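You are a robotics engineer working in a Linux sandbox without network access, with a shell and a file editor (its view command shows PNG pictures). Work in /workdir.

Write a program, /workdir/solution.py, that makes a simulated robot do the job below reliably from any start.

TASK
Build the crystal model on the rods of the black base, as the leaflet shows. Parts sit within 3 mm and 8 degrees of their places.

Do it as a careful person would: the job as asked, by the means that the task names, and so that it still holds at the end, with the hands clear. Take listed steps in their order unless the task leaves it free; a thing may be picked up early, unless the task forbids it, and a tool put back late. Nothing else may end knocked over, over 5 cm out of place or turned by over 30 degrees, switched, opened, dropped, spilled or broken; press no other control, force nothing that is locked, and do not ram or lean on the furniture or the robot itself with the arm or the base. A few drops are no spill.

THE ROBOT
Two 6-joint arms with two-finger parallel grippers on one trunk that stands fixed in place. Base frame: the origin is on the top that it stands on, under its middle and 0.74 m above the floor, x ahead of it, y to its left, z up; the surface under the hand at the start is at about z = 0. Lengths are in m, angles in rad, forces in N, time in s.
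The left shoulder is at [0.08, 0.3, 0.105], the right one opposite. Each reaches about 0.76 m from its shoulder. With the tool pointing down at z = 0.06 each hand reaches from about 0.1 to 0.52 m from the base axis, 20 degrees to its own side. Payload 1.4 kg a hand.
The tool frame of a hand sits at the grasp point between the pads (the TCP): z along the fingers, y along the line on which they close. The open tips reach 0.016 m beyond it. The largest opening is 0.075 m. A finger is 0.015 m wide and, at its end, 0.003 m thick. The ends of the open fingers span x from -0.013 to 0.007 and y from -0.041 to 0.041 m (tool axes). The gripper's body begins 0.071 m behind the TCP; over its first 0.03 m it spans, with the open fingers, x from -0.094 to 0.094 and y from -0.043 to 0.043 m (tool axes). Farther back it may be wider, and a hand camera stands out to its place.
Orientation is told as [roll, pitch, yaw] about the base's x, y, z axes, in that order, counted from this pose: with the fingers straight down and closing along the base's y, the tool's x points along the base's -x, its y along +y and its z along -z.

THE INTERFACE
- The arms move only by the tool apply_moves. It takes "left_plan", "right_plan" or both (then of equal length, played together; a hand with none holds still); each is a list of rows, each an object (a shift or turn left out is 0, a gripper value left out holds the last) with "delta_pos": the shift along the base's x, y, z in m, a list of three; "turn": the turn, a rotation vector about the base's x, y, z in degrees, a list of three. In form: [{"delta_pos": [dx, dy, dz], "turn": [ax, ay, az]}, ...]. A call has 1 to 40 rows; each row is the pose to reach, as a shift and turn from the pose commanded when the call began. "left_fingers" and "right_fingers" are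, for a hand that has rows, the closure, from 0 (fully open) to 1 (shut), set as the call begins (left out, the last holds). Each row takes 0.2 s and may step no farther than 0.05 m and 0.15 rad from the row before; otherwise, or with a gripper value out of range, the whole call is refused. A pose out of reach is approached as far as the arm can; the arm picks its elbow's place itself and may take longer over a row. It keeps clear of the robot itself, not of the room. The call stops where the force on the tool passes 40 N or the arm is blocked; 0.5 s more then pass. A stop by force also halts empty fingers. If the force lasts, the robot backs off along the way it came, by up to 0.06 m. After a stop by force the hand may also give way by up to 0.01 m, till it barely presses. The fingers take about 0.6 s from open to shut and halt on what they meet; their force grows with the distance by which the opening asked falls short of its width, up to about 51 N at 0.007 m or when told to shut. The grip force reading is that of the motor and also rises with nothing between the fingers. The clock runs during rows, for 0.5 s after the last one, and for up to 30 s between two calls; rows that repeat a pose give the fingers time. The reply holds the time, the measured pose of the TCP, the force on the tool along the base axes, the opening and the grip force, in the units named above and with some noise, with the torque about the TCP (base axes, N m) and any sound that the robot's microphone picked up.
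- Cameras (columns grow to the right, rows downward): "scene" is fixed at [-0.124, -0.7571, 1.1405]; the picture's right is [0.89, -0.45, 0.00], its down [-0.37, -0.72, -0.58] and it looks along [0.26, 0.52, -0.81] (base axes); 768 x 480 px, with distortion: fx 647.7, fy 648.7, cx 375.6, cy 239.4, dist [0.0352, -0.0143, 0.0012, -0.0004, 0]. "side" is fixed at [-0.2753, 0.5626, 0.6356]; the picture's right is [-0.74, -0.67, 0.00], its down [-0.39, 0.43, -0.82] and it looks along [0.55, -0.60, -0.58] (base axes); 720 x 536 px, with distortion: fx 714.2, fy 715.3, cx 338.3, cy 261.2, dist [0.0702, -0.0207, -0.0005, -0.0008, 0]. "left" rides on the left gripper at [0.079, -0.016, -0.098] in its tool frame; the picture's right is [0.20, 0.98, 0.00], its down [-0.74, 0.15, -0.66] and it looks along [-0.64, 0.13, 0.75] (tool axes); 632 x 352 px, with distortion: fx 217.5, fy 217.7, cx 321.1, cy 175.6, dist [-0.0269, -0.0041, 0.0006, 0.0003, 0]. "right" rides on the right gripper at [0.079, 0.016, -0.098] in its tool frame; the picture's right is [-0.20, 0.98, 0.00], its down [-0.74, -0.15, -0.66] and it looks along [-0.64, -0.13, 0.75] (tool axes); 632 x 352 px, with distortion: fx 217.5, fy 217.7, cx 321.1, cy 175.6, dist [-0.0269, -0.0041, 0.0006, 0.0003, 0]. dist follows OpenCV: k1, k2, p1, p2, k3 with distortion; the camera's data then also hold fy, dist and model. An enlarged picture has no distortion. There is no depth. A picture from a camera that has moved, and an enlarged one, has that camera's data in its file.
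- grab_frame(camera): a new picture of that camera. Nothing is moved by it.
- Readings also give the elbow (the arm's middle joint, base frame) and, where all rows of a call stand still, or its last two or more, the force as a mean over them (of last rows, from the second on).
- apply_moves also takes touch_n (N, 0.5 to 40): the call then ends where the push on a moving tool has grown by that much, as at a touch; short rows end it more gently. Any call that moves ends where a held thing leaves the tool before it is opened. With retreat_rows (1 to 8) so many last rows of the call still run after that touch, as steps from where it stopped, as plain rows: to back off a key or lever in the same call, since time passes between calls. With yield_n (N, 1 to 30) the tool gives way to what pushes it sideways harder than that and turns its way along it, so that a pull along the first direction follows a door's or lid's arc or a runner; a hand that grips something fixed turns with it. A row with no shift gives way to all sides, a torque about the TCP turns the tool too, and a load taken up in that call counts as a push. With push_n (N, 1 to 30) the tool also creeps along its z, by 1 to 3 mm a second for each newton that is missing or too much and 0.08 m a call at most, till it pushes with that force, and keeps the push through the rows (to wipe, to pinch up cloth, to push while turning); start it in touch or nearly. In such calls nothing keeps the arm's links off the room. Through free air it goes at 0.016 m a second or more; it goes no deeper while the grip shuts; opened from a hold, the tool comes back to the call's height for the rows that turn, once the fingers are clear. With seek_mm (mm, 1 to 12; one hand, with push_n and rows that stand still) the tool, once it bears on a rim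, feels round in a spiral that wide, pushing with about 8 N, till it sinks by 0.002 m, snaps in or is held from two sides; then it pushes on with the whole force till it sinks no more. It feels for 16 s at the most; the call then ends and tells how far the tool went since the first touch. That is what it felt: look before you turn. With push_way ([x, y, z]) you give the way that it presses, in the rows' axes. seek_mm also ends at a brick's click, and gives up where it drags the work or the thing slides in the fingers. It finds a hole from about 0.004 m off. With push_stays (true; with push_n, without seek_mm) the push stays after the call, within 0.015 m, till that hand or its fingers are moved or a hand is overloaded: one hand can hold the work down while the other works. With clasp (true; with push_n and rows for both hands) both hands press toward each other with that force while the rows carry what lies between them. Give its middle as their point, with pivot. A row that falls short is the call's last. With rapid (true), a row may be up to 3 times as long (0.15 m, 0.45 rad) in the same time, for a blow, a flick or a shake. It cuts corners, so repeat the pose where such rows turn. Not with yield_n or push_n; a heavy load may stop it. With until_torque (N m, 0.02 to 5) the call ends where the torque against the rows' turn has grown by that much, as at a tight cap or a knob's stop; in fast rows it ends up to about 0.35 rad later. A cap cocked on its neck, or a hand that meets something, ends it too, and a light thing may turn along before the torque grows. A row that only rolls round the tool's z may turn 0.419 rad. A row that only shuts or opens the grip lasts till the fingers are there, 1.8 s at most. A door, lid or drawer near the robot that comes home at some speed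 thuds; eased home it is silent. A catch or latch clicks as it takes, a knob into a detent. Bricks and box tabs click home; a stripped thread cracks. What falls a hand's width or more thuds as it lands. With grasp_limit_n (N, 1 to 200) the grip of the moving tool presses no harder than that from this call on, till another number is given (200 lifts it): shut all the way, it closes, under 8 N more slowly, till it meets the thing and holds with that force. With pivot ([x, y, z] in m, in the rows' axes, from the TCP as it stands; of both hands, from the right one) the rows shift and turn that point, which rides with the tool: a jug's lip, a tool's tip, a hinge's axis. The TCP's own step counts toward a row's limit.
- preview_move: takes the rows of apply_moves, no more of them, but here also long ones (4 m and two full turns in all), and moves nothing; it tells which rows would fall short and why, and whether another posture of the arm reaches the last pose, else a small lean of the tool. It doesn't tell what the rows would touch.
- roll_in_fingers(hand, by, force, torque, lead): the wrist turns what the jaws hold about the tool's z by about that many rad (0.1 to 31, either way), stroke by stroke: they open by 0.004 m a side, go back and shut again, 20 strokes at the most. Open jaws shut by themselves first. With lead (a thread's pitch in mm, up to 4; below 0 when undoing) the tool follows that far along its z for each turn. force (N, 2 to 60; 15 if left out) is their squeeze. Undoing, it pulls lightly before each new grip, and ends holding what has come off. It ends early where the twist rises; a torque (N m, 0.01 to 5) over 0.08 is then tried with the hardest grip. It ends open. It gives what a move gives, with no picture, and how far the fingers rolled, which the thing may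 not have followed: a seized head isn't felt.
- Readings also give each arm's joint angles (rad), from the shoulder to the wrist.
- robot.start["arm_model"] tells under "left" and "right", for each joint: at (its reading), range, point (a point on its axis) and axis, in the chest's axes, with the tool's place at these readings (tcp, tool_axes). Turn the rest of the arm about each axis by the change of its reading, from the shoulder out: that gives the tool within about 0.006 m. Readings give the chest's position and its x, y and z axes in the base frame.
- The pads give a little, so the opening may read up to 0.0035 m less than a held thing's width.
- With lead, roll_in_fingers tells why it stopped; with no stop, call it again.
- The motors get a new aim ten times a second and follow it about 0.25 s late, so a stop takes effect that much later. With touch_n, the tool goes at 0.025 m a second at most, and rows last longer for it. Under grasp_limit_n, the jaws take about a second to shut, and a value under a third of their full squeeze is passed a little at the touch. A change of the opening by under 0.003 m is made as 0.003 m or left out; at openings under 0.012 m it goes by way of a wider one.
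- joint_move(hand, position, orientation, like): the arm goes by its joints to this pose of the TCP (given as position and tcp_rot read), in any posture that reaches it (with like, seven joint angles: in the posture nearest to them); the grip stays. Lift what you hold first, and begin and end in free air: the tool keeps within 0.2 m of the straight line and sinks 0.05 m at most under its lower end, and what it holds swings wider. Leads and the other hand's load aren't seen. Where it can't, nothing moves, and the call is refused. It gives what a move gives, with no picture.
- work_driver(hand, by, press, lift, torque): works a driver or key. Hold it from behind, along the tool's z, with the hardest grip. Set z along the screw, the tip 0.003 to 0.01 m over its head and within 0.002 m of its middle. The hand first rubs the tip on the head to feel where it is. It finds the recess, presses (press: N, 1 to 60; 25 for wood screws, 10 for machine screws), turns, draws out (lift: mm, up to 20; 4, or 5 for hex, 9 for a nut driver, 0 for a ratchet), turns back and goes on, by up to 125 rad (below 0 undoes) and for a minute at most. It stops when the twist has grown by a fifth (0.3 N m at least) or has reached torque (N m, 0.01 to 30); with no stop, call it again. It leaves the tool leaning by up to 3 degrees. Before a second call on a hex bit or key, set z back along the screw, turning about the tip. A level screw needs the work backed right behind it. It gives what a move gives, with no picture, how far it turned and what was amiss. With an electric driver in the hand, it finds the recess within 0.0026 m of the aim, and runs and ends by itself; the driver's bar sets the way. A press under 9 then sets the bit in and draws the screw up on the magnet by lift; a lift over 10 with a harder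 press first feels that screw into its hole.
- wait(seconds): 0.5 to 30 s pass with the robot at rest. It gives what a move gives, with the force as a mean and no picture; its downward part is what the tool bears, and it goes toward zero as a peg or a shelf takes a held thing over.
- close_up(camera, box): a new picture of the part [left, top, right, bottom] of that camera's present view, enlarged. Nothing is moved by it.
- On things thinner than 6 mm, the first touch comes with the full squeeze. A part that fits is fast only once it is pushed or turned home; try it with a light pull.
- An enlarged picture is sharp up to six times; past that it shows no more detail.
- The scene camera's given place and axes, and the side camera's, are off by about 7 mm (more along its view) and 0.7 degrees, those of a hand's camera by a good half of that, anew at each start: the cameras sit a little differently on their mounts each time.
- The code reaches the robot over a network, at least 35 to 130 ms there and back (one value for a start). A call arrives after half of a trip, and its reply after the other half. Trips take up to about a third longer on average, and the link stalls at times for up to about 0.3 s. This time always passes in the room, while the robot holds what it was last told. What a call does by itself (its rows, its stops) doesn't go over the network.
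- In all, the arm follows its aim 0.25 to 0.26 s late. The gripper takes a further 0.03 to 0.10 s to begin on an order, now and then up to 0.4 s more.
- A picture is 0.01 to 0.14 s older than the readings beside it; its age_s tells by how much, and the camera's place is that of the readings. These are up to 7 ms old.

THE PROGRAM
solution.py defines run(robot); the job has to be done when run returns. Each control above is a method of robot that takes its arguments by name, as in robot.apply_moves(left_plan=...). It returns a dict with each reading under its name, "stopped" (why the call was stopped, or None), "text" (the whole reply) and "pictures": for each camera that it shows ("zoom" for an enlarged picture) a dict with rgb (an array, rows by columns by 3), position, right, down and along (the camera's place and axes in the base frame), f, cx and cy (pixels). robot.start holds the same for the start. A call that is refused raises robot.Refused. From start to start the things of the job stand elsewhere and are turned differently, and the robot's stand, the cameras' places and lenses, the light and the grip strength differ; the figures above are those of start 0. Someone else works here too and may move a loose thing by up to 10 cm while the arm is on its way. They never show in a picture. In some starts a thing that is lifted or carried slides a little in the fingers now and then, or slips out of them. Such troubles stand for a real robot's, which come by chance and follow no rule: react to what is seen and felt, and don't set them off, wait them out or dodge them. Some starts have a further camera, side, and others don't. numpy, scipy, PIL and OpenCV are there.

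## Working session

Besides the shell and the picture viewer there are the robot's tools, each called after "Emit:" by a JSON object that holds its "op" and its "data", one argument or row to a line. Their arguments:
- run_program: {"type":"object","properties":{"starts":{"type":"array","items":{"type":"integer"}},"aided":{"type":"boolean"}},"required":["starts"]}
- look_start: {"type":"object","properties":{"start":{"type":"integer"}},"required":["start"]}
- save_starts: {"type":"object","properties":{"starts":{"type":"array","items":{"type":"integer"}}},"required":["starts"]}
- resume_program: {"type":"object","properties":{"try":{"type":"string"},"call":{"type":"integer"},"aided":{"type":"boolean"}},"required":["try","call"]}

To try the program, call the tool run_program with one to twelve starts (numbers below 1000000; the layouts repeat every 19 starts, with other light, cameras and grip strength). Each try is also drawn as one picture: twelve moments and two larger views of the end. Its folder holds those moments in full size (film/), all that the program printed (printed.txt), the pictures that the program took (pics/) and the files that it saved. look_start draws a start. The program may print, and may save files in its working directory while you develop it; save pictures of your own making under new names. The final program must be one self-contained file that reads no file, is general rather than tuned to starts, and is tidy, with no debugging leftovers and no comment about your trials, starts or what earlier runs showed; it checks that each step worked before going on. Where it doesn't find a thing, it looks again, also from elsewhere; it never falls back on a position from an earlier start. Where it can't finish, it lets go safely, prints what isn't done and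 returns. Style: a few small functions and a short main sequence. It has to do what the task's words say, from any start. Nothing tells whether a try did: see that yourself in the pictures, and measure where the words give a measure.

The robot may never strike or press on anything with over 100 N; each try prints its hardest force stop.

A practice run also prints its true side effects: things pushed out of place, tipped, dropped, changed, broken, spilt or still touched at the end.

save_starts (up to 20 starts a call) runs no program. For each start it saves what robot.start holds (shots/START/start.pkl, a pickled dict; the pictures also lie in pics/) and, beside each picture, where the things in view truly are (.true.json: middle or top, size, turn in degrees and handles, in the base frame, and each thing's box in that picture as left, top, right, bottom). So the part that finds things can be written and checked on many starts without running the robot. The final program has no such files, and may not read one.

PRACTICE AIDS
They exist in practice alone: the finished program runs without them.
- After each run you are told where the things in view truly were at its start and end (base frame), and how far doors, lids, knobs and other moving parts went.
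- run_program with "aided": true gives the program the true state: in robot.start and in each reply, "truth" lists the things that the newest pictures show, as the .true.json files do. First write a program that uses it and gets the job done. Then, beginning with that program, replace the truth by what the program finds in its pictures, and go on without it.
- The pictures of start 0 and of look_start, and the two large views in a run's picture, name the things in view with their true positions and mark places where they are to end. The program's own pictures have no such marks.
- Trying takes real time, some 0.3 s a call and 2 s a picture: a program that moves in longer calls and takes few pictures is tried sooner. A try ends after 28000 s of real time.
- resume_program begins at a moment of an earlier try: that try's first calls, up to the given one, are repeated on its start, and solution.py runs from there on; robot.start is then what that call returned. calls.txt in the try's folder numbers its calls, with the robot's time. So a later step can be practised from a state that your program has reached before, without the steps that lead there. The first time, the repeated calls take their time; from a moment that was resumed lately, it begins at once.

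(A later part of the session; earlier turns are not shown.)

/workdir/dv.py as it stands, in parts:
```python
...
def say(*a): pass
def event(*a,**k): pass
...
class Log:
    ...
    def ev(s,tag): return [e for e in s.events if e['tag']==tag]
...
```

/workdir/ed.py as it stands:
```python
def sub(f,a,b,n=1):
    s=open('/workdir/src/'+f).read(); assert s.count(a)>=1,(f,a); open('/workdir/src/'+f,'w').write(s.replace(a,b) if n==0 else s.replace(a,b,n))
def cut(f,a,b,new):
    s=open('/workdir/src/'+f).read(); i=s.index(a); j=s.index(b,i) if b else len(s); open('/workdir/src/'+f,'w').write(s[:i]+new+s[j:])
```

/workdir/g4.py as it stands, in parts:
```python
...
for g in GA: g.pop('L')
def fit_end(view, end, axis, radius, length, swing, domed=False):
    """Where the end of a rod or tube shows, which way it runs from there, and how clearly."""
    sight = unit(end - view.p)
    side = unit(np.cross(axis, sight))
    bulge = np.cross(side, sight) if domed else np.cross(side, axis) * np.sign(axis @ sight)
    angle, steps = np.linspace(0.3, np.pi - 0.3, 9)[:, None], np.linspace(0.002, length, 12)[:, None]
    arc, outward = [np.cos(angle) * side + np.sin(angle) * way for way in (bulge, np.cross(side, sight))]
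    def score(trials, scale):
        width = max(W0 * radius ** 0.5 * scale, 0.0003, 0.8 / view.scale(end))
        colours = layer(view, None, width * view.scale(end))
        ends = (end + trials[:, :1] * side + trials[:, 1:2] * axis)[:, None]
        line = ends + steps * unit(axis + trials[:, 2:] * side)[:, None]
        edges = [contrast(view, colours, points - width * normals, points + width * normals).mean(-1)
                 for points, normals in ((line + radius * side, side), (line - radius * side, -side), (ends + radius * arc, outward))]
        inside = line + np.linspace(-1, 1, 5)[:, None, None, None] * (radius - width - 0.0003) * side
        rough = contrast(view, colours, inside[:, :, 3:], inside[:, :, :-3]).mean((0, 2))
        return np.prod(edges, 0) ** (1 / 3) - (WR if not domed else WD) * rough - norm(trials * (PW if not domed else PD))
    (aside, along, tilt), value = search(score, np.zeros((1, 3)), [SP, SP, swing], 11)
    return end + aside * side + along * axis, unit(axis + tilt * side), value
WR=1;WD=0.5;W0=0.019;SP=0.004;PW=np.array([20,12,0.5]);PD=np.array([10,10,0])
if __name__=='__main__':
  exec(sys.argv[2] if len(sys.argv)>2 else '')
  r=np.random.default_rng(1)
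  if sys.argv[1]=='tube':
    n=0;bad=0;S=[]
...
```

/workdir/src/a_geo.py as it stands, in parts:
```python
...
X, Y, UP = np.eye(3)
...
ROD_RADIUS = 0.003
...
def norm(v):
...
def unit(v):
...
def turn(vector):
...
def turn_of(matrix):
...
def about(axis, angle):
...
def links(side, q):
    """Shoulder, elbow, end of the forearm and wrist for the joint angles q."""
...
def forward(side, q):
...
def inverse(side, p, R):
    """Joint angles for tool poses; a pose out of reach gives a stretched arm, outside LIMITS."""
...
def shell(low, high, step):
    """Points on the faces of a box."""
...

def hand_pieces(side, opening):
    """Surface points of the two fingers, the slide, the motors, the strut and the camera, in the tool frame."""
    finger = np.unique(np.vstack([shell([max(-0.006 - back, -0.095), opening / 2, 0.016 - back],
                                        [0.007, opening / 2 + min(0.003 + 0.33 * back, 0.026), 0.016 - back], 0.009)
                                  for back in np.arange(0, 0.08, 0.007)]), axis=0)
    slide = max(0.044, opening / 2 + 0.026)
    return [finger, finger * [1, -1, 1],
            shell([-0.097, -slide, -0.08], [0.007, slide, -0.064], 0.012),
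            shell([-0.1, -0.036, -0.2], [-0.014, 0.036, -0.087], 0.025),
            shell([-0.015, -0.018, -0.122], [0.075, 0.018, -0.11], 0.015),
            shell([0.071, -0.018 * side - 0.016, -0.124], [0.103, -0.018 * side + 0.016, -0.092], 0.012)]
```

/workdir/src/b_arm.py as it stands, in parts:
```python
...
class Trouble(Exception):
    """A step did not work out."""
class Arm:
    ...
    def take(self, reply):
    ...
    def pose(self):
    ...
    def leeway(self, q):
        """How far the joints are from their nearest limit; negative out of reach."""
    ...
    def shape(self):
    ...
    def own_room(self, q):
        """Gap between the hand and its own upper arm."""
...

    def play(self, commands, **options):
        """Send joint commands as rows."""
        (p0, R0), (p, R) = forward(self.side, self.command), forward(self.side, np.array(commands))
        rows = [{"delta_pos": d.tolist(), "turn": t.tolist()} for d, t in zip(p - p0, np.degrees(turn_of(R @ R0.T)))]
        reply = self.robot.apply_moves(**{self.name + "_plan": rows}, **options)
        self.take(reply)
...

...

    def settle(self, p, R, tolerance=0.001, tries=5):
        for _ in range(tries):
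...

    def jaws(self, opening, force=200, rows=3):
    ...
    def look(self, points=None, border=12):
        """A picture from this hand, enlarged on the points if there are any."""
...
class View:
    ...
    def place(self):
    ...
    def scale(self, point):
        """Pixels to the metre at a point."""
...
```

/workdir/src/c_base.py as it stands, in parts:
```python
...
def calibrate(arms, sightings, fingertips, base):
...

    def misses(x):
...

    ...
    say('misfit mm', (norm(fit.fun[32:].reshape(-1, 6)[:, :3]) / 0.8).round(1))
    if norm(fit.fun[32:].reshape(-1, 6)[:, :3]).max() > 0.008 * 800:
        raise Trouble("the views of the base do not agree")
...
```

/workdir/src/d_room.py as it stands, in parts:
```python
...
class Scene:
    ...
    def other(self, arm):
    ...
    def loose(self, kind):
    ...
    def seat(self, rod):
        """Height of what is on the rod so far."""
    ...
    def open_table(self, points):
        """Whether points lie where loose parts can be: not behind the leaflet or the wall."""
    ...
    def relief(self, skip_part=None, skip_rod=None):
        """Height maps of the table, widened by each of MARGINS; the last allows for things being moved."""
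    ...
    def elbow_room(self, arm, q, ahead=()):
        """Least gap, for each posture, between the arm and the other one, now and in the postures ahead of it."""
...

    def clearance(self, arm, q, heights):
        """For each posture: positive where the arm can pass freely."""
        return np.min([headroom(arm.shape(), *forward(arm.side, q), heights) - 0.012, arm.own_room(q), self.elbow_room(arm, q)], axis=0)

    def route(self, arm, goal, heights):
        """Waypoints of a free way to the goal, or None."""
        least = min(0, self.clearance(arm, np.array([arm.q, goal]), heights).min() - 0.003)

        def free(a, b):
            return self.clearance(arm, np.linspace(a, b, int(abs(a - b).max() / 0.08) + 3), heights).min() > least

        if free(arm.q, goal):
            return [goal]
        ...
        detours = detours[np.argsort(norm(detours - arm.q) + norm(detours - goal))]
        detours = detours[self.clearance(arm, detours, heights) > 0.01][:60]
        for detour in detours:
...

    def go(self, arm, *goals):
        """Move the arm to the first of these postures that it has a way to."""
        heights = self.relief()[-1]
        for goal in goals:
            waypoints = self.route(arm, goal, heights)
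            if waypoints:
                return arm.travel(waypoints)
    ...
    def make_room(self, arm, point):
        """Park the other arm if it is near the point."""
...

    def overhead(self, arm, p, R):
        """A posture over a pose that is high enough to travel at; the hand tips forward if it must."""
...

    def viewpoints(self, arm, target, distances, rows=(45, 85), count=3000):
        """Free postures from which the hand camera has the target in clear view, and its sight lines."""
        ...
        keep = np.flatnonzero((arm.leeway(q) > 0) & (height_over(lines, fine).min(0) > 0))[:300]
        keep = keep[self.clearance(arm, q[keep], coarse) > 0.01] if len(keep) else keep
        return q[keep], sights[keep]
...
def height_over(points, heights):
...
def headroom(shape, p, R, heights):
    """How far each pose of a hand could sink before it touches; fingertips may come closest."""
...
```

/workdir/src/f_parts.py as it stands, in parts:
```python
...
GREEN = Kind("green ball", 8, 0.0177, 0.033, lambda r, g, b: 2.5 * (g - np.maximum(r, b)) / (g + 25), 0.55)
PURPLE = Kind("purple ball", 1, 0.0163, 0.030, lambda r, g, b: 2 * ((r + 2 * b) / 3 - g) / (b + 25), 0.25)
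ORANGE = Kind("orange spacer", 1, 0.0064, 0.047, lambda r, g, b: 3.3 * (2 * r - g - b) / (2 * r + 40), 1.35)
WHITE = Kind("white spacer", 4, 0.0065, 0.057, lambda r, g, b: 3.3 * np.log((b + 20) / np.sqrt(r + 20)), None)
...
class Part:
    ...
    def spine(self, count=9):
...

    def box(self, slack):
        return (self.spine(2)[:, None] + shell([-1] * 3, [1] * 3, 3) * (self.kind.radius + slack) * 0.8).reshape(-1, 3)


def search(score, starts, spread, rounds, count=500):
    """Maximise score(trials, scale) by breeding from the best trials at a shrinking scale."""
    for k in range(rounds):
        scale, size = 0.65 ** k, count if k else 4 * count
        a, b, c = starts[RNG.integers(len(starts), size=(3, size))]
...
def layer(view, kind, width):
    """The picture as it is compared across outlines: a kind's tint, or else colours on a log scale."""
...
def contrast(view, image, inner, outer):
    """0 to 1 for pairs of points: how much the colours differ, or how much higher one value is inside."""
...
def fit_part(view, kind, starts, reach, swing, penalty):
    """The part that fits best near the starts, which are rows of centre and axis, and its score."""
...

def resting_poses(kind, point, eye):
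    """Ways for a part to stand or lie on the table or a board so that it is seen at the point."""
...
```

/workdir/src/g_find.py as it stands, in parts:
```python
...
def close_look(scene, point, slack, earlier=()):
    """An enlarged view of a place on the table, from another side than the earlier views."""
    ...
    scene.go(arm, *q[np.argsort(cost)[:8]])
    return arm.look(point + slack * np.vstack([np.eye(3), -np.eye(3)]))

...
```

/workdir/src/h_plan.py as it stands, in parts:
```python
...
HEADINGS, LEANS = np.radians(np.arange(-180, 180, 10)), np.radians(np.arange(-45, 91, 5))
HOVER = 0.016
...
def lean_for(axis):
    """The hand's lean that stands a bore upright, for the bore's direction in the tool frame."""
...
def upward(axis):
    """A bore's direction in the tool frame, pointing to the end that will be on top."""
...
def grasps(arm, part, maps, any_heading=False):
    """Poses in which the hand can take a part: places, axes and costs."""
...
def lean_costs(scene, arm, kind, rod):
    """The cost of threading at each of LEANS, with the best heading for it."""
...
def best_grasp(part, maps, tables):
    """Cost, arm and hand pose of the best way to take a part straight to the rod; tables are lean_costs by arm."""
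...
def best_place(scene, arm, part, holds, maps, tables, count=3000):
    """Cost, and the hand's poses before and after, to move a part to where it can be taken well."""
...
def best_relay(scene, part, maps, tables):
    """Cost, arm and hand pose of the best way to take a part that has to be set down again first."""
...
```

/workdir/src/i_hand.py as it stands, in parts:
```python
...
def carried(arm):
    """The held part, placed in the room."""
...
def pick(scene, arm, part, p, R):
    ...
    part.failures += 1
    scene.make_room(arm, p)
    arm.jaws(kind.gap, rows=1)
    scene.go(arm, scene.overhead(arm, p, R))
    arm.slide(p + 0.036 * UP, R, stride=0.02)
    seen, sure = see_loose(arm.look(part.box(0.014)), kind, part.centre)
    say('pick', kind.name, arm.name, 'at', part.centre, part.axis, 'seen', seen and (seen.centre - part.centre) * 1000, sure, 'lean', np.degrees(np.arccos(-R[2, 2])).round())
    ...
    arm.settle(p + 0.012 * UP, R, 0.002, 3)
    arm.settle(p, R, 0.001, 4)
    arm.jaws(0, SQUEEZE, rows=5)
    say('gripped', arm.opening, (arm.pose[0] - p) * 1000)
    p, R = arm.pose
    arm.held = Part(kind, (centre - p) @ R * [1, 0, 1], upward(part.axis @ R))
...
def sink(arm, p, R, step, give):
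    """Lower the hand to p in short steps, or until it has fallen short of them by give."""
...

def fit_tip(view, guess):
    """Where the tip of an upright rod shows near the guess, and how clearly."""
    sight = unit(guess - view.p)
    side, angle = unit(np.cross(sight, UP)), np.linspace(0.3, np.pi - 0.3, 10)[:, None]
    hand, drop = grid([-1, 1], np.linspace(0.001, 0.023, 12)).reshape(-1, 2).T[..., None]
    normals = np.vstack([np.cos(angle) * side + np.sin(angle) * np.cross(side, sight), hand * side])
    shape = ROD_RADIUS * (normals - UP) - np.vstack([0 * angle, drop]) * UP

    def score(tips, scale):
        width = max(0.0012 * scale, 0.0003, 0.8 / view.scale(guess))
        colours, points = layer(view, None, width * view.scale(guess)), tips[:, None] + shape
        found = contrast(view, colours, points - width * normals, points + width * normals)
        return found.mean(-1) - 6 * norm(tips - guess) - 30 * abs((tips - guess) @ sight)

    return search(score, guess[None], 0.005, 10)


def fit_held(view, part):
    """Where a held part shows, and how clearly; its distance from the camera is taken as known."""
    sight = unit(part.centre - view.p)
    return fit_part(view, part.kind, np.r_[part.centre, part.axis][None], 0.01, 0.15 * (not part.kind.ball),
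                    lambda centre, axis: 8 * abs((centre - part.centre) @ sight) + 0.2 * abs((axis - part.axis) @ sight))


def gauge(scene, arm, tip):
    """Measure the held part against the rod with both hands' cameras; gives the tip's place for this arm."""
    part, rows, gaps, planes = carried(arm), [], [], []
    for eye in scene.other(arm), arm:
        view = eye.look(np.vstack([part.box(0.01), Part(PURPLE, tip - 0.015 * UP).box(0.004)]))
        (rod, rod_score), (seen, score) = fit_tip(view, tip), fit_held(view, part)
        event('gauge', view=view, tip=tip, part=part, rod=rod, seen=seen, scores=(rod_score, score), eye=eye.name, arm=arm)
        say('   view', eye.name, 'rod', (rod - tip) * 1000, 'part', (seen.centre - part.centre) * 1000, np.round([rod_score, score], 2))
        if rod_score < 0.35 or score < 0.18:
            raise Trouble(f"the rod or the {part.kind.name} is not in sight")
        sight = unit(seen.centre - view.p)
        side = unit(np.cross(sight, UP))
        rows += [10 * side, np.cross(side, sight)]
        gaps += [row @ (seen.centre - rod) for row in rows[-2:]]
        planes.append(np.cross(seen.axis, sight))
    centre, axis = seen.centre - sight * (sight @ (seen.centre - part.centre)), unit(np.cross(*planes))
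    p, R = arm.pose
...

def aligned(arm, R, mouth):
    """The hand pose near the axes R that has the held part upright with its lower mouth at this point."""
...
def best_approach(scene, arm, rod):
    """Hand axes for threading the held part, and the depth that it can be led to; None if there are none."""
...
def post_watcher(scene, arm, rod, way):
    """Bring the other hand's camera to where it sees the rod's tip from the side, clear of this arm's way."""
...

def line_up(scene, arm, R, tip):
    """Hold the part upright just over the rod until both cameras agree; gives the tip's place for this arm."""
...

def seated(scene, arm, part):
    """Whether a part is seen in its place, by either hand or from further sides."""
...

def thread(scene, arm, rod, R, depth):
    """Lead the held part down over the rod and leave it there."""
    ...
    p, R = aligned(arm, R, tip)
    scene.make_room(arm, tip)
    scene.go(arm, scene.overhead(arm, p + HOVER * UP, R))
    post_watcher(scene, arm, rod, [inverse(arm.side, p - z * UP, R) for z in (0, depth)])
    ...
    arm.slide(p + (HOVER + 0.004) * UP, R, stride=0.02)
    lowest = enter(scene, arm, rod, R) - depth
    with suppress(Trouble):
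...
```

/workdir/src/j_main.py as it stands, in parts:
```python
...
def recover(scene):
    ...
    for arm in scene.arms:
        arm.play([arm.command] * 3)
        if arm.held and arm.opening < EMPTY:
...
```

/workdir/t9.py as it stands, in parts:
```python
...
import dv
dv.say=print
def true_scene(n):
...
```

```bash
cd /workdir && cat > e1.py <<'EOF'
from ed import *
cut('b_arm.py','    def play(self','    def settle(','''    def send(self, commands, **options):
        (p0, R0), (p, R) = forward(self.side, self.command), forward(self.side, np.array(commands))
        rows = [{"delta_pos": d.tolist(), "turn": t.tolist()} for d, t in zip(p - p0, np.degrees(turn_of(R @ R0.T)))]
        reply = self.robot.apply_moves(**{self.name + "_plan": rows}, **options)
        self.take(reply)
        self.command = self.read if reply["stopped"] else commands[-1]
        if reply["stopped"]:
            raise Trouble(f"the {self.name} arm stopped: {reply['stopped']}")

    def play(self, waypoints, **options):
        """Command these joint angles in turn, in steps that the robot accepts."""
        commands = [self.command]
        for goal in waypoints:
            p, R = forward(self.side, np.linspace(commands[-1], goal, 20))
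            stride = max(norm(np.diff(p, axis=0)).max() / 0.04, norm(turn_of(R[1:] @ R[:-1].swapaxes(1, 2))).max() / 0.13)
            commands += list(np.linspace(commands[-1], goal, int(20 * stride) + 2)[1:])
        for first in range(1, len(commands), 40):
            self.send(commands[first:first + 40], **options)

    def travel(self, waypoints):
        """Move through free air, joint by joint in step."""
        self.play(np.array([*waypoints, waypoints[-1]]) - self.offsets)
        if norm(self.pose[0] - forward(self.side, waypoints[-1])[0]) > 0.035:
            raise Trouble(f"the {self.name} arm was held up")
        self.command = self.command + 0.3 * (self.read - self.command)

    def follow(self, postures, **options):
        """Move through postures nearby, allowing for the present lag behind the command."""
        self.play(postures + self.command - self.q, **options)

    def slide(self, p, R, stride=0.012, **options):
        """Move straight to a pose nearby."""
        p0, R0 = self.pose
        swing = turn_of(R @ R0.T)
        t = np.linspace(0, 1, int(max(norm(p - p0) / stride, norm(swing) / 0.08)) + 2)[1:, None]
        self.follow(inverse(self.side, p0 + t * (p - p0), turn(t * swing) @ R0), **options)

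''')
sub('c_base.py','0.008 * 800','0.015 * 800')
cut('d_room.py','    def clearance(','        if free(arm.q, goal)','''    def clearance(self, arm, q, heights):
        """For each posture, the gaps to the table's things, the arm itself and the other arm; positive where free."""
        return np.c_[headroom(arm.shape(), *forward(arm.side, q), heights) - 0.012, arm.own_room(q), self.elbow_room(arm, q)]

    def route(self, arm, goal, heights):
        """Waypoints of a free way to the goal, or None."""
        least = np.minimum([0, -0.01, -0.01], self.clearance(arm, arm.q[None], heights) - 0.003)

        def free(a, b):
            return (self.clearance(arm, np.linspace(a, b, int(abs(a - b).max() / 0.06) + 3), heights) > least).all()

''')
sub('d_room.py','self.clearance(arm, detours, heights) > 0.01]','self.clearance(arm, detours, heights).min(1) > 0.01]')
sub('d_room.py','self.clearance(arm, q[keep], coarse) > 0.01]','self.clearance(arm, q[keep], coarse).min(1) > 0.01]')
sub('d_room.py','''        heights = self.relief()[-1]
        for goal in goals:''','''        heights = self.relief()[-1]
        if headroom(arm.shape(), *arm.pose, heights) < 0.008:
            self.rise(arm)
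        for goal in goals:''')
cut('d_room.py','    def overhead(','    def viewpoints(','''    def column(self, arm, p, R):
        """Postures from a pose straight up to where the hand can travel; it tips only where it must."""
        heights, postures = self.relief()[-1], [inverse(arm.side, p, R)]
        angles = 0.04 * np.arange(-3, 4)
        tips = about(unit(np.cross(p - links(arm.side, arm.q)[0], UP)), angles)
        while headroom(arm.shape(), p, R, heights) < 0.016 and len(postures) < 20:
            p = p + 0.012 * UP
            q = inverse(arm.side, p, tips @ R)
            best = (np.minimum(arm.leeway(q), 0.04) - 0.25 * abs(angles)).argmax()
            R = tips[best] @ R
            postures.append(q[best])
        return np.array(postures)

    def rise(self, arm):
        arm.follow(self.column(arm, *arm.pose))

    def go_over(self, arm, p, R):
        """Bring the hand over a pose; gives the postures that lead down to it."""
        self.make_room(arm, p)
        way = self.column(arm, p, R)[::-1]
        self.go(arm, way[0])
        return way

''')
sub('i_hand.py','''    scene.make_room(arm, p)
    arm.jaws(kind.gap, rows=1)
    scene.go(arm, scene.overhead(arm, p, R))
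    arm.slide(p + 0.036 * UP, R, stride=0.02)
''','''    arm.jaws(kind.gap, rows=1)
    arm.follow(scene.go_over(arm, p + 0.036 * UP, R))
''')
sub('i_hand.py','''    scene.make_room(arm, p)
    scene.go(arm, scene.overhead(arm, p, R))
    arm.settle(p + 0.014 * UP, R, 0.003)
''','''    arm.follow(scene.go_over(arm, p + 0.016 * UP, R))
    arm.settle(p + 0.012 * UP, R, 0.003)
''')
sub('f_parts.py','''    def box(self, slack):
        return (self.spine(2)[:, None] + shell([-1] * 3, [1] * 3, 3) * (self.kind.radius + slack) * 0.8).reshape(-1, 3)
''','''    def box(self, slack):
        return boxed(self.spine(2), 0.8 * (self.kind.radius + slack))

    @property
    def mouth(self):
        """The lower end of the bore."""
        return self.centre - self.kind.half * self.axis
''')
sub('a_geo.py','''def hand_pieces(''','''def boxed(points, half):
    """Corners of cubes round the points."""
    return (np.reshape(points, (-1, 1, 3)) + shell([-half] * 3, [half] * 3, 1)).reshape(-1, 3)


def hand_pieces(''')
sub('g_find.py','point + slack * np.vstack([np.eye(3), -np.eye(3)])','point + slack * np.vstack([np.eye(3), -np.eye(3)])')
sub('f_parts.py','''def resting_poses(''','''def fit_end(view, end, axis, radius, length, swing, domed=False):
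    """Where the end of a tube or a domed rod shows, which way it runs from there, and how clearly."""
    sight = unit(end - view.p)
    side = unit(np.cross(axis, sight))
    angle, steps = np.linspace(0.3, np.pi - 0.3, 9)[:, None], np.linspace(0.002, length, 12)[:, None]
    outward = np.cos(angle) * side + np.sin(angle) * np.cross(side, sight)
    arc = outward if domed else np.cos(angle) * side + np.sin(angle) * np.cross(side, axis) * np.sign(axis @ sight)

    def score(trials, scale):
        width = max(0.019 * np.sqrt(radius) * scale, 0.0003, 0.8 / view.scale(end))
        colours = layer(view, None, width * view.scale(end))
        ends = (end + trials[:, :1] * side + trials[:, 1:2] * axis)[:, None]
        line = ends + steps * unit(axis + trials[:, 2:] * side)[:, None]
        borders = (line + radius * side, side), (line - radius * side, -side), (ends + radius * arc, outward)
        edges = [contrast(view, colours, points - width * out, points + width * out).mean(-1) for points, out in borders]
        inside = line + np.linspace(-1, 1, 5)[:, None, None, None] * (radius - width - 0.0003) * side
        uneven = contrast(view, colours, inside[:, :, 3:], inside[:, :, :-3]).mean((0, 2))
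        return np.cbrt(np.prod(edges, 0)) - (uneven + norm(trials * [20, 14, 0.5])) * (0.5 if domed else 1)

    (aside, along, tilt), value = search(score, np.zeros((1, 3)), [0.004, 0.004, swing], 11)
    return end + aside * side + along * axis, unit(axis + tilt * side), value


def resting_poses(''')
cut('i_hand.py','def fit_tip(','def aligned(','''def fit_tip(view, guess):
    """Where the tip of an upright rod shows near the guess."""
    end, _, score = fit_end(view, guess - ROD_RADIUS * UP, -UP, ROD_RADIUS, 0.023, 0, domed=True)
    say('   rod', view.arm.name, (end + ROD_RADIUS * UP - guess) * 1000, round(score, 2))
    event('rod', view=view, guess=guess, end=end, score=score)
    if score < 0.27:
        raise Trouble("the rod is not where it was")
    return end + ROD_RADIUS * UP


def fit_held(view, part):
    """Lower mouth and axis of a held part as the view shows them; its distance is taken as known."""
    kind, sight = part.kind, unit(part.centre - view.p)
    if kind.ball:
        seen, score = fit_part(view, kind, np.r_[part.centre, part.axis][None], 0.01, 0,
                               lambda centre, _: 8 * abs((centre - part.centre) @ sight))
        mouth, axis = seen.mouth - sight * (sight @ (seen.centre - part.centre)), part.axis
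    else:
        mouth, axis, score = fit_end(view, part.mouth, part.axis, kind.radius, kind.half + kind.grip - 0.019, 0.1)
    say('   held', view.arm.name, (mouth - part.mouth) * 1000, np.degrees(norm(axis - part.axis)).round(1), round(score, 2))
    if score < (0.18 if kind.ball else 0):
        raise Trouble(f"the {kind.name} is not in sight")
    return mouth, axis


def gauge(scene, arm, rod):
    """Measure the held part against the rod with both hands' cameras; gives the tip's place for this arm."""
    part, rows, gaps, planes = carried(arm), [], [], []
    for eye in scene.other(arm), arm:
        view = eye.look(boxed([part.mouth + 0.022 * UP, scene.tip(rod) - 0.016 * UP], part.kind.radius + 0.004))
        tip, (mouth, axis) = fit_tip(view, scene.tip(rod)), fit_held(view, part)
        event('gauge', view=view, tip=scene.tip(rod), part=part, rod=tip, seen=Part(part.kind, mouth + part.kind.half * axis, axis), scores=(0, 0), eye=eye.name, arm=arm)
        sight = unit(mouth - view.p)
        side = unit(np.cross(sight, UP))
        rows += [10 * side, np.cross(side, sight)]
        gaps += [row @ (mouth - tip) for row in rows[-2:]]
        planes.append(np.cross(axis, sight))
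    (p, R), axis = arm.pose, unit(np.cross(*planes))
    arm.held.axis = axis @ R * np.sign(axis[2])
    arm.held.centre = (mouth - p) @ R + part.kind.half * arm.held.axis
    return mouth - np.linalg.lstsq(np.array(rows), np.array(gaps), rcond=None)[0]


''')
cut('i_hand.py','def line_up(','def seated(','''def line_up(scene, arm, rod, R):
    """Hold the part upright just over the rod until both cameras agree; gives the tip's place for this arm."""
    tip = scene.tip(rod)
    for _ in range(6):
        arm.settle(*aligned(arm, R, tip + HOVER * UP), 0.0015, 4)
        before, axis = tip - carried(arm).mouth, arm.held.axis
        tip = gauge(scene, arm, rod)
        change = tip - carried(arm).mouth - before
        say('gauge', 'change', change * 1000, 'tilt', np.degrees(norm(arm.held.axis - axis)).round(1), 'held', arm.held.centre * 1000, np.degrees(lean_for(arm.held.axis)).round(1))
        if norm(change * [1, 1, 0.2]) < 0.0013 and norm(arm.held.axis - axis) < 0.04:
            return tip
        if norm(tip - scene.tip(rod)) > 0.02:
            break
    raise Trouble(f"the {arm.held.kind.name} could not be lined up with the rod")


def enter(scene, arm, rod, R):
    """Get the held part's bore over the rod's tip; gives the hand's height where the two meet."""
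    for _ in range(2):
        p, R = aligned(arm, R, line_up(scene, arm, rod, R))
        sink(arm, p - 0.01 * UP, R, 0.003, 0.02)
        if arm.pose[0][2] < p[2] - 0.008:
            return p[2]
        say('MISSED', (arm.pose[0] - p) * 1000)
        event('miss', views=[a.look(carried(arm).box(0.02)) for a in (arm, scene.other(arm))])
        arm.slide(p + HOVER * UP, R)
    raise Trouble(f"the {arm.held.kind.name} would not go on the rod")


''')
cut('i_hand.py','    scene.make_room(arm, tip)\n','    lowest = enter','''    way = scene.go_over(arm, p + (HOVER + 0.004) * UP, R)
    post_watcher(scene, arm, rod, [inverse(arm.side, p - z * UP, R) for z in (0, depth)])
    for eye in scene.arms if rod == 0 else ():
        fit_tip(eye.look(boxed(tip, 0.025)), tip)
    arm.follow(way)
''')
sub('j_main.py','arm.play([arm.command] * 3)','arm.play([arm.read] * 3)')
EOF
python3 e1.py && grep -n "overhead" src/*.py; cat > t15.py <<'EOF'
from dv import *
for run in sorted(glob.glob('runs/011*')):
    L=Log(run)
    for e in L.ev('seat'):
        P=L.part(e['part'])
        if P.kind.ball: continue
        v=L.view(e['view'],True); T=[t for t in v.truth or [] if t['name']==P.kind.name and norm(np.array(t['centre'])-P.centre)<0.008]
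        end,_,s=fit_end(v,P.centre+P.kind.half*UP,-UP,P.kind.radius,0.035,0)
        print(run[-2:],e['call'],P.kind.name,bool(T),round(e['score'],2),round(s,2),((end-P.centre-P.kind.half*UP)*1000).round(1))
EOF
python3 t15.py
```

```text
22 167 orange spacer True 0.54 0.29 [0.2 0.5 0.1]
22 446 white spacer False 0.32 -0.0 [-0.9 -0.9 -0.6]
22 447 white spacer False 0.14 0.03 [-0.2  0.4  0.1]
22 450 white spacer False 0.27 -0.34 [-4.1 -1.  -6.4]
22 452 white spacer False 0.29 0.12 [ 0.5 -0.9 -2.9]
22 454 white spacer False 0.28 -0.32 [-8.1 -2.1  2. ]
22 456 white spacer False 0.3 0.01 [ 0.6 -1.  -7.9]
30 257 orange spacer False 0.24 0.12 [1.  0.6 1.8]
30 258 orange spacer False 0.11 -0.24 [  4.   -7.8 -17.4]
30 261 orange spacer False 0.28 -0.07 [ 0.  -0.1 -7.7]
30 263 orange spacer False 0.23 -0.25 [-0.  -0.  20.1]
30 265 orange spacer False 0.22 -0.46 [ -1.2  -0.5 -22.1]
30 267 orange spacer False 0.26 -0.07 [-2.8  4.   3.9]
38 159 orange spacer False 0.51 0.32 [0.1 0.  0.5]
38 547 white spacer False 0.31 -0.02 [ 1.6 -3.1  4.3]
38 548 white spacer False 0.28 0.07 [-4.5 -3.8  7.9]
38 551 white spacer False 0.33 -0.02 [ 2.3 -1.5  0.4]
38 553 white spacer False 0.31 -0.04 [-0.6 -0.6 -0.9]
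38 555 white spacer False 0.35 -0.08 [ 1.8 -1.1 -0.1]
38 557 white spacer False 0.26 -0.21 [ 0.6  0.5 -4.9]
38 661 white spacer False 0.24 -0.08 [ 2.7 -1.8  6. ]
38 662 white spacer False 0.16 0.22 [1. 1. 1.]
38 665 white spacer False 0.26 -0.16 [-1.4  2.4 -0.6]
38 667 white spacer False 0.3 -0.25 [-3.7 -4.   8.2]
38 669 white spacer False 0.22 -0.05 [-2.5  1.2  3. ]
38 671 white spacer False 0.28 -0.24 [-3.1 -3.5 -2.8]
38 803 white spacer False 0.36 -0.0 [ 0.1 -0.4  0.2]
38 804 white spacer False 0.3 -0.16 [-2.9 -1.  -0.5]
38 807 white spacer False 0.34 0.07 [-4.5  8.8 -1.4]
38 809 white spacer False 0.33 -0.22 [1.7 0.5 2.3]
38 811 white spacer False 0.36 0.04 [-0.   1.9  1.5]
38 813 white spacer False 0.32 -0.16 [2.8 1.  4.9]
38 946 white spacer False 0.37 -0.05 [  1.3  -1.8 -14.5]
38 947 white spacer False 0.25 -0.15 [4.3 2.8 5.8]
38 950 white spacer False 0.28 0.08 [ 6.3 -5.1 -5.9]
38 952 white spacer False 0.36 0.04 [ 2.   2.1 -0.1]
38 954 white spacer False 0.36 0.1 [ 1.3 -3.   2.9]
38 956 white spacer False 0.35 -0.11 [1.5 0.9 0.6]
42 166 orange spacer False 0.57 0.36 [0.3 0.6 1. ]
42 474 white spacer False 0.18 0.04 [ 3.1 -0.1 -4.3]
42 475 white spacer False 0.24 -0.06 [ 1.6  3.3 -1. ]
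42 478 white spacer False 0.24 -0.01 [ 0.6 -2.  -0.8]
42 480 white spacer False 0.22 -0.25 [  3.3  -0.2 -12.7]
42 482 white spacer False 0.2 -0.05 [-3.4 -8.2  4.1]
42 484 white spacer False 0.22 -0.04 [ 5.9 -5.3  3.7]
42 762 white spacer False 0.29 -0.19 [-1.1 -2.6  0.7]
42 763 white spacer False 0.27 0.04 [ 3.5 -1.7 -4.9]
42 766 white spacer False 0.24 -0.22 [4.4 4.8 0.2]
42 768 white spacer False 0.25 -0.06 [ 8.  -3.7  5.9]
42 770 white spacer False 0.26 -0.05 [-0.8 -7.8 -0.3]
42 772 white spacer False 0.25 -0.24 [ 1.6 -0.7  0.8]
42 961 white spacer True 0.28 0.35 [ 1.6 -0.6 -0.9]
42 962 white spacer True 0.54 0.49 [0.3 0.6 0.6]
43 168 orange spacer True 0.53 0.29 [0.9 1.5 2.6]
43 432 white spacer False 0.28 -0.24 [ 4.9  3.7 -0.2]
43 433 white spacer False 0.24 -0.34 [ 3.4 -8.1 -0.7]
43 436 white spacer False 0.17 -0.22 [-0.5  0.3  3.7]
43 438 white spacer False 0.28 -0.2 [ 5.5  4.8 15. ]
43 440 white spacer False 0.26 -0.21 [ 0.8 -2.1  2.9]
43 442 white spacer False 0.3 -0.08 [ 3.2  2.5 10.8]
43 563 white spacer False 0.22 -0.18 [  6.8  -1.7 -11.3]
43 564 white spacer False 0.32 -0.17 [-0.3 -0.5  1.4]
43 567 white spacer False 0.24 -0.29 [ 0.4 -4.7  3.9]
43 569 white spacer False 0.39 -0.07 [ 0.1 -0.  -0.7]
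43 571 white spacer False 0.29 -0.38 [ -0.7   5.4 -11.5]
43 573 white spacer False 0.34 -0.0 [ 1.3 -0.3 -2.5]
43 693 white spacer False 0.2 -0.16 [ 5.8 -3.7  3.5]
43 694 white spacer False 0.18 0.09 [-1.9 -3.6 -7.9]
43 697 white spacer False 0.06 -0.06 [ 0.1  0.2 -0.3]
43 699 white spacer False 0.12 0.01 [-0.   0.  -0.3]
43 701 white spacer False 0.16 -0.34 [12.3  7.9  1.6]
43 703 white spacer False 0.12 -0.0 [ 1.2 -1.1 -2.8]
45 174 orange spacer True 0.55 0.39 [ 0.  -0.1  1.4]
52 169 orange spacer False 0.54 0.31 [0.7 1.4 3. ]
52 545 white spacer False 0.32 -0.11 [-2.5  1.9  0.2]
52 546 white spacer False 0.21 -0.15 [-0.8 -1.9 -6.5]
52 549 white spacer False 0.21 -0.06 [-3.1 -2.   5.9]
52 551 white spacer False 0.33 -0.13 [-2.7  2.6 -2.9]
52 553 white spacer False 0.18 -0.1 [-6.9 -4.8 10.2]
52 555 white spacer False 0.25 -0.12 [ 7.1 -5.6  7.5]
```

```bash
cd /workdir && cat > e2.py <<'EOF'
from ed import *
cut('i_hand.py','def seated(','def thread(','''def shows(view, part):
    """Whether the view shows an upright part in its place."""
    kind = part.kind
    if kind.ball:
        score = fit_part(view, kind, np.r_[part.centre, UP][None], 0.004, 0,
                         lambda centre, _: 15 * np.maximum(norm(centre - part.centre) - 0.003, 0))[1]
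    else:
        score = fit_end(view, part.centre + kind.half * UP, -UP, kind.radius, 0.035, 0)[2]
    say('seated?', view.arm.name, round(score, 2))
    event('seat', view=view, part=part, score=score)
    return score > (0.5 if kind.ball else 0.24)


def seated(scene, arm, part):
    """Whether a part is seen in its place, by either hand or from further sides."""
    views = []
    while len(views) < 6:
        eyes = [arm, scene.other(arm)][len(views):]
        views.append(eyes[0].look(part.box(0.012)) if eyes else close_look(scene, part.centre, 0.04, views))
        if shows(views[-1], part):
            return True
    return False


''')
sub('i_hand.py','''    arm.settle(p, R, 0.001, 4)
    arm.jaws''','''    arm.settle(p, R, 0.001, 4)
    if norm(arm.pose[0] - p) > 0.005:
        raise Trouble(f"the fingers did not get round the {kind.name}")
    arm.jaws''')
EOF
python3 e2.py; cat > t16.py <<'EOF'
# offline planning with the real approach check; mode 'drop' lays parts down at random
from t9 import *
import __main__
def held_for(P,p,R): return Part(P.kind,(P.centre-p)@R*[1,0,1],upward(P.axis@R))
def plan_one(S,kind,rod,parts,out):
    for att in range(5):
        tabs={a:lean_costs(S,a,kind,rod) for a in S.arms}; maps={p:S.relief(skip_part=p) for p in parts}
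        (c,arm,p,R),P=min([(best_grasp(p,maps[p],tabs),p) for p in parts],key=lambda o:o[0][0]); direct=bool(arm)
        if not arm: (c,arm,p,R),P=min([(best_relay(S,p,maps[p],tabs),p) for p in parts],key=lambda o:o[0][0])
        if not arm: out.append(f'[{kind.name[0]} STUCK {P.centre[:2].round(2)}]'); return P
        arm.held=held_for(P,p,R); arm.opening=2*kind.radius; S.parts.remove(P); ap=best_approach(S,arm,rod); h=arm.held
        if ap:
            way=S.column(arm,*aligned(arm,ap[0],S.tip(rod)+0.02*UP)); lw=arm.leeway(way).min()
        arm.held=None; S.parts.append(P)
        if ap: out.append(f'{kind.name[0]}{arm.name[0].upper()}{c:.1f}/{np.degrees(lean_for(h.axis)):.0f}'+('' if direct else '!')+(f'(lw{lw:.2f})' if lw<0.02 else '')); return P
        if direct: out.append(f'[MISMATCH {np.degrees(lean_for(h.axis)):.0f}]')
        c,_,g=best_place(S,arm,P,[np.array([v]) for v in (p,R,0.0)],maps[P],tabs)
        if not g: out.append('[NOPLACE]'); continue
        t=np.degrees(np.arccos(min(1,P.axis[2]))); P.centre=g[0]+g[1]@R.T@(P.centre-p); P.axis=g[1]@R.T@P.axis; P.axis*=np.sign(P.axis[2]+1e-9)
        out.append(f'[relay {c:.1f} t{t:.0f}>{np.degrees(np.arccos(min(1,P.axis[2]))):.0f}]')
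    out.append('[LOOP]'); return P
if __name__=='__main__':
  drop=sys.argv[1]=='drop'
  for n in map(int,sys.argv[2:]):
    S=true_scene(n); out=[]; t0=time.time(); r=np.random.default_rng(n)
    far=sorted(range(1,5),key=lambda r:-S.tip(r)[0])
    for kind,rods in (ORANGE,[0]),(PURPLE,[0]),(GREEN,far),(WHITE,far),(GREEN,far):
        for rod in rods:
            parts=S.loose(kind)
            if drop:
                P=parts[0]; parts=[P]
                if r.random()<(0.25 if kind is GREEN else 0.6):
                    m=S.relief(skip_part=P)[1]
                    while True:
                        c=np.r_[r.uniform(0.17,0.48),r.uniform(-0.45,0.45),0]; y=r.uniform(0,6.28); t=r.uniform(0,1.57) if kind.ball else np.pi/2
                        Q=Part(kind,c+UP*kind.radius,np.array([np.sin(t)*np.cos(y),np.sin(t)*np.sin(y),np.cos(t)]))
                        if S.open_table(c) and height_over(Q.box(0.002)*[1,1,0],m).min()==0: break
                    P.centre,P.axis=Q.centre,Q.axis; out.append('*')
            P=plan_one(S,kind,rod,parts,out)
            P.centre=np.r_[S.tip(rod)[:2],S.seat(rod)+kind.half]; P.axis=UP; P.rod=rod
    print(n,' '.join(out),f'{time.time()-t0:.0f}s',flush=True)
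EOF
sed -i 's/^dv.say=print//' t9.py
python3 t16.py plain 0 1 2 3 4 5 6 7 8 9 > /tmp/a.txt 2>&1 & python3 t16.py plain 10 11 12 13 14 15 16 17 18 > /tmp/b.txt 2>&1; wait; cat /tmp/a.txt /tmp/b.txt
```

```text
0 oL0.2/25 pR0.0/25 gR0.3/35 gL0.3/35 gR0.3/35 gR0.3/35 wR0.0/25 wL0.0/25 wR0.0/25 wR0.0/25 gR0.0/20 gL0.0/25 gR0.0/20 gR0.5/48 12s
1 [MISMATCH 80] [relay 2.3 t90>90] oL2.3/80 pR0.1/22 gL0.3/35 gR0.3/45 gL0.4/50 gL0.3/35 wL0.1/40 wR0.0/35 wR0.0/35 wL0.0/30 gL0.0/35 gR0.0/30 gR0.1/44 gL0.7/68 12s
2 oL0.1/20 pL0.1/20 gL0.3/35 gR0.3/45 gL0.3/35 gL0.3/35 wL0.0/25 wR0.0/30 wR0.0/30 wL0.0/25 gL0.0/25 gR0.0/30 gR0.0/25 gL2.9/49! 12s
3 oL0.2/20 pR0.4/35 gR0.3/45 gL0.3/45 gL0.4/35 gL0.4/50 wR0.1/45 wL0.0/30 wL0.0/25 wR0.1/45 gR0.1/40 gL0.0/25 gL0.0/20 gL0.1/25 11s
4 oL0.1/25 [relay 0.5 t54>10] pR0.2/25 gR0.3/40 gL0.3/35 gL0.3/35 gL0.3/35 wR0.1/35 wL0.0/25 wL0.0/25 wL0.0/25 gR0.1/35 gL0.0/25 gL0.4/25 gR0.4/59 12s
5 oL0.1/25 pR0.1/25 gL0.3/35 gR0.3/35 gL0.4/35 gL0.3/35 wL0.0/30 wR0.0/30 wR0.0/30 wL0.0/30 gR0.1/40 gR0.0/30 gR0.0/30 gL0.9/58 11s
6 oL0.1/25 pR0.2/35 gR0.4/40 gL0.3/35 gL0.3/45 gL0.3/35 wR0.1/45 wL0.0/25 wL0.0/25 wL0.0/30 gR0.1/40 gL0.0/25 gL0.0/20 [relay 0.0 t69>0] gL0.0/25 14s
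7 oR0.0/25 [relay 1.0 t83>28] pR0.0/23 gR0.4/35 gL0.4/45 gR0.3/35 gL0.3/35 wR0.0/25 wL0.0/25 wR0.0/25 wR0.0/25 gR0.0/25 gL0.0/20 gR0.0/35 [relay 0.0 t0>0] gL0.0/25 14s
8 oL0.3/25 pR0.2/25 gL0.3/35 gR0.3/35 gR0.4/35 gL0.4/35 wL0.1/40 wR0.0/35 wR0.0/30 wL0.0/35 gL0.0/35 gR0.0/30 gR0.3/54 gR2.5/63! 10s
9 oL0.2/25 pL0.1/20 gL0.3/35 gR0.3/35 gL0.4/35 gL0.4/30 wL0.0/35 wR0.0/25 wR0.0/25 wL0.0/30 gR0.1/30 gR0.0/25 gR0.0/25 gR0.1/20 10s
10 oL0.0/25 [relay 2.1 t83>58] pL0.1/23 gL0.3/35 gR0.3/35 gL0.3/35 gR0.4/35 wL0.0/25 wR0.0/30 wL0.0/25 wL0.1/35 gR0.1/40 gR0.0/30 gL0.3/12 [relay 0.8 t83>23] gL0.0/28 14s
11 oL0.0/25 pR0.1/25 gR0.3/35 gL0.3/35 gR0.3/50 gR0.3/35 wR0.0/30 wL0.0/35 wR0.0/25 wR0.0/25 gR0.0/30 gL0.0/30 gL0.0/30 gR0.0/25 11s
12 oL0.1/25 [relay 0.7 t89>16] pL0.1/29 gR0.3/35 gL0.3/35 gL0.3/35 gL0.3/35 wR0.0/25 wL0.0/25 wL0.0/25 wR0.0/30 gR0.0/25 gL0.0/20 gR0.1/20 gR0.0/25 13s
13 oR0.2/25 pR0.2/25 gL0.3/50 gR0.3/35 gR0.4/35 gR0.4/35 wL0.1/40 wR0.0/30 wR0.0/25 wL0.1/40 gL0.1/40 gR0.0/25 gR0.0/20 gL0.1/40 11s
14 oL0.1/20 pL0.1/20 gR0.3/35 gL0.3/35 gL0.3/35 gL0.4/35 wR0.0/35 wL0.0/25 wL0.0/25 wL0.0/25 gR0.0/30 gL0.0/25 gL0.0/20 gL0.6/30 11s
15 oL0.1/25 pL0.1/25 gL0.3/35 gR0.3/35 gL0.3/35 gL0.3/35 wL0.0/30 wR0.1/35 wL0.0/25 wR0.1/30 gL0.0/30 gR0.0/35 gL0.0/20 gL0.1/34 11s
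16 oL0.1/25 pL0.0/25 gR0.3/35 gL0.4/30 gL0.3/35 gL0.3/35 wR0.0/30 wL0.0/25 wL0.0/25 wR0.0/30 gR0.0/25 gL0.0/20 gL0.0/25 gR0.0/30 11s
17 oL0.6/40 pL0.1/20 gL0.3/45 gR0.3/50 gL0.3/35 gL0.3/35 wL0.0/25 wR0.0/30 wR0.0/30 wL0.0/25 gR0.1/35 gR0.0/25 gR0.0/25 gL0.1/43 10s
18 oL0.0/25 pR0.0/20 gR0.3/35 gL0.3/50 gR0.4/45 gR0.4/30 wR0.0/30 wL0.0/30 wR0.0/25 wL0.1/25 gL0.0/35 gL0.0/25 gR0.0/25 gR0.2/44 9s
```

```bash
cd /workdir && cat > t17.py <<'EOF'
from t16 import *
S=true_scene(1); P=S.loose(ORANGE)[0]; print(P.centre,P.axis,S.base,S.leaflet)
tabs={a:lean_costs(S,a,ORANGE,0) for a in S.arms}
print(np.degrees(LEANS).round()); [print(t.round(1)) for t in tabs.values()]
m=S.relief(skip_part=P)
for a in S.arms:
    p,R,c=grasps(a,P,m); print(a.name,sorted(set(np.degrees(lean_for(P.axis@R)).round())))
# which leans can pick a lying tube at all
for x,y in (0.25,0.3),(0.35,0.3),(0.45,0.3),(0.3,0.45):
  for yaw in 0,0.8,1.57,2.4:
    Q=Part(ORANGE,np.array([x,y,0.0064]),np.array([np.cos(yaw),np.sin(yaw),0])); z=[np.zeros_like(m[0])]*2
    p,R,c=grasps(S.arms[0],Q,z); print(x,y,yaw,[int(v) for v in sorted(set(np.degrees(lean_for(Q.axis@R)).round()))])
EOF
python3 t17.py; grep -n "pick\|approach\|set down" runs/011_start39/out.txt | head -20 | cut -c1-220
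```

```text
[0.252 0.286 0.006] [0.9994 0.0349 0.    ] [ 0.441   0.005   0.      0.      0.     -0.1745] [0.536 0.005 0.   ]
[-45. -40. -35. -30. -25. -20. -15. -10.  -5.   0.   5.  10.  15.  20.  25.  30.  35.  40.  45.  50.  55.  60.  65.  70.  75.  80.  85.  90.]
[99.  99.  99.  99.  99.  99.  99.  99.  99.  99.  99.  99.  99.   0.3  0.2  0.2  0.5  0.6  0.8 99.  99.  99.  99.  99.  99.   2.1 99.  99. ]
[99.  99.  99.  99.  99.  99.  99.  99.  99.  99.  99.  99.  99.   0.5  0.   0.3  0.4  0.6  0.7 99.  99.  99.  99.  99.  99.  99.  99.  99. ]
left [np.float64(80.0), np.float64(85.0), np.float64(90.0), np.float64(95.0), np.float64(100.0)]
right []
0.25 0.3 0 [55, 60, 65, 70, 75, 80, 85, 90, 95, 100]
0.25 0.3 0.8 [55, 60, 65, 70, 75, 80, 85, 90, 95, 100]
0.25 0.3 1.57 [55, 60, 65, 70, 75, 80, 85, 90, 95, 100]
0.25 0.3 2.4 [55, 60, 65, 70, 75, 80, 85, 90, 95, 100]
0.35 0.3 0 [70, 75, 80, 85, 90, 95, 100]
0.35 0.3 0.8 [55, 60, 65, 70, 75, 80, 85, 90, 95, 100]
0.35 0.3 1.57 [55, 60, 65, 70, 75, 80, 85, 90, 95, 100]
0.35 0.3 2.4 [60, 65, 70, 75, 80, 85, 90, 95, 100]
0.45 0.3 0 [80, 85, 90, 95, 100]
0.45 0.3 0.8 [75, 80, 85, 90, 95, 100]
0.45 0.3 1.57 [55, 60, 65, 70, 75, 80, 85, 90, 95, 100]
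0.45 0.3 2.4 [80, 85, 90, 95, 100]
0.3 0.45 0 [65, 70, 75, 80, 85, 90, 95, 100]
0.3 0.45 0.8 [65, 70, 75, 80, 85, 90, 95, 100]
0.3 0.45 1.57 [55, 60, 65, 70, 75, 80, 85, 90, 95, 100]
0.3 0.45 2.4 [55, 60, 65, 70, 75, 80, 85, 90, 95, 100]
32:[129 232s cpu33 real354] pick orange spacer left at [0.2491 0.2909 0.0064] [-0.9996 -0.0293  0.0049] seen [ 0.4524  0.1824 -1.8734] True lean 0.0
34:[137 241s cpu34 real368] approach orange spacer 0 cost inf heading -180.0 lean 90.0 depth 0.0 of 0.076
44:[154 260s cpu35 real401] set down [0.2299 0.3449 0.0062] [0.65   0.7599 0.0019] (array([0.2283, 0.3468, 0.0049]), array([0.6482, 0.7614, 0.0135]))
45:[158 265s cpu36 real409] pick orange spacer left at [0.2283 0.3468 0.0049] [0.6482 0.7614 0.0135] seen [-1.0983 -1.3251 -0.2907] True lean 0.0
47:[169 277s cpu37 real426] approach orange spacer 0 cost inf heading -180.0 lean 89.0 depth 0.0 of 0.076
58:[188 305s cpu38 real476] set down [0.4708 0.1653 0.0039] [-0.5022 -0.8647 -0.0054] (array([0.4722, 0.169 , 0.0049]), array([0.4871, 0.8731, 0.0219]))
59:[192 313s cpu40 real486] pick orange spacer left at [0.4722 0.169  0.0049] [0.4871 0.8731 0.0219] seen [-0.6568 -3.5598 -0.4895] True lean 0.0
61:[201 324s cpu40 real505] approach orange spacer 0 cost inf heading -180.0 lean 91.0 depth 0.0 of 0.076
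72:[218 344s cpu42 real539] set down [0.2301 0.285  0.0049] [-0.3405 -0.9402 -0.003 ] (array([0.2322, 0.2868, 0.0066]), array([0.338 , 0.9411, 0.0027]))
73:[222 351s cpu43 real549] pick orange spacer left at [0.2322 0.2868 0.0066] [0.338  0.9411 0.0027] seen [-2.3546  0.887  -1.7838] True lean 0.0
75:[231 362s cpu44 real564] approach orange spacer 0 cost inf heading -180.0 lean 90.0 depth 0.0 of 0.076
85:[248 382s cpu45 real602] set down [0.3205 0.1342 0.0043] [ 0.9847 -0.1741  0.0075] (array([0.3203, 0.1374, 0.0045]), array([-0.9851,  0.1718,  0.0002]))
```

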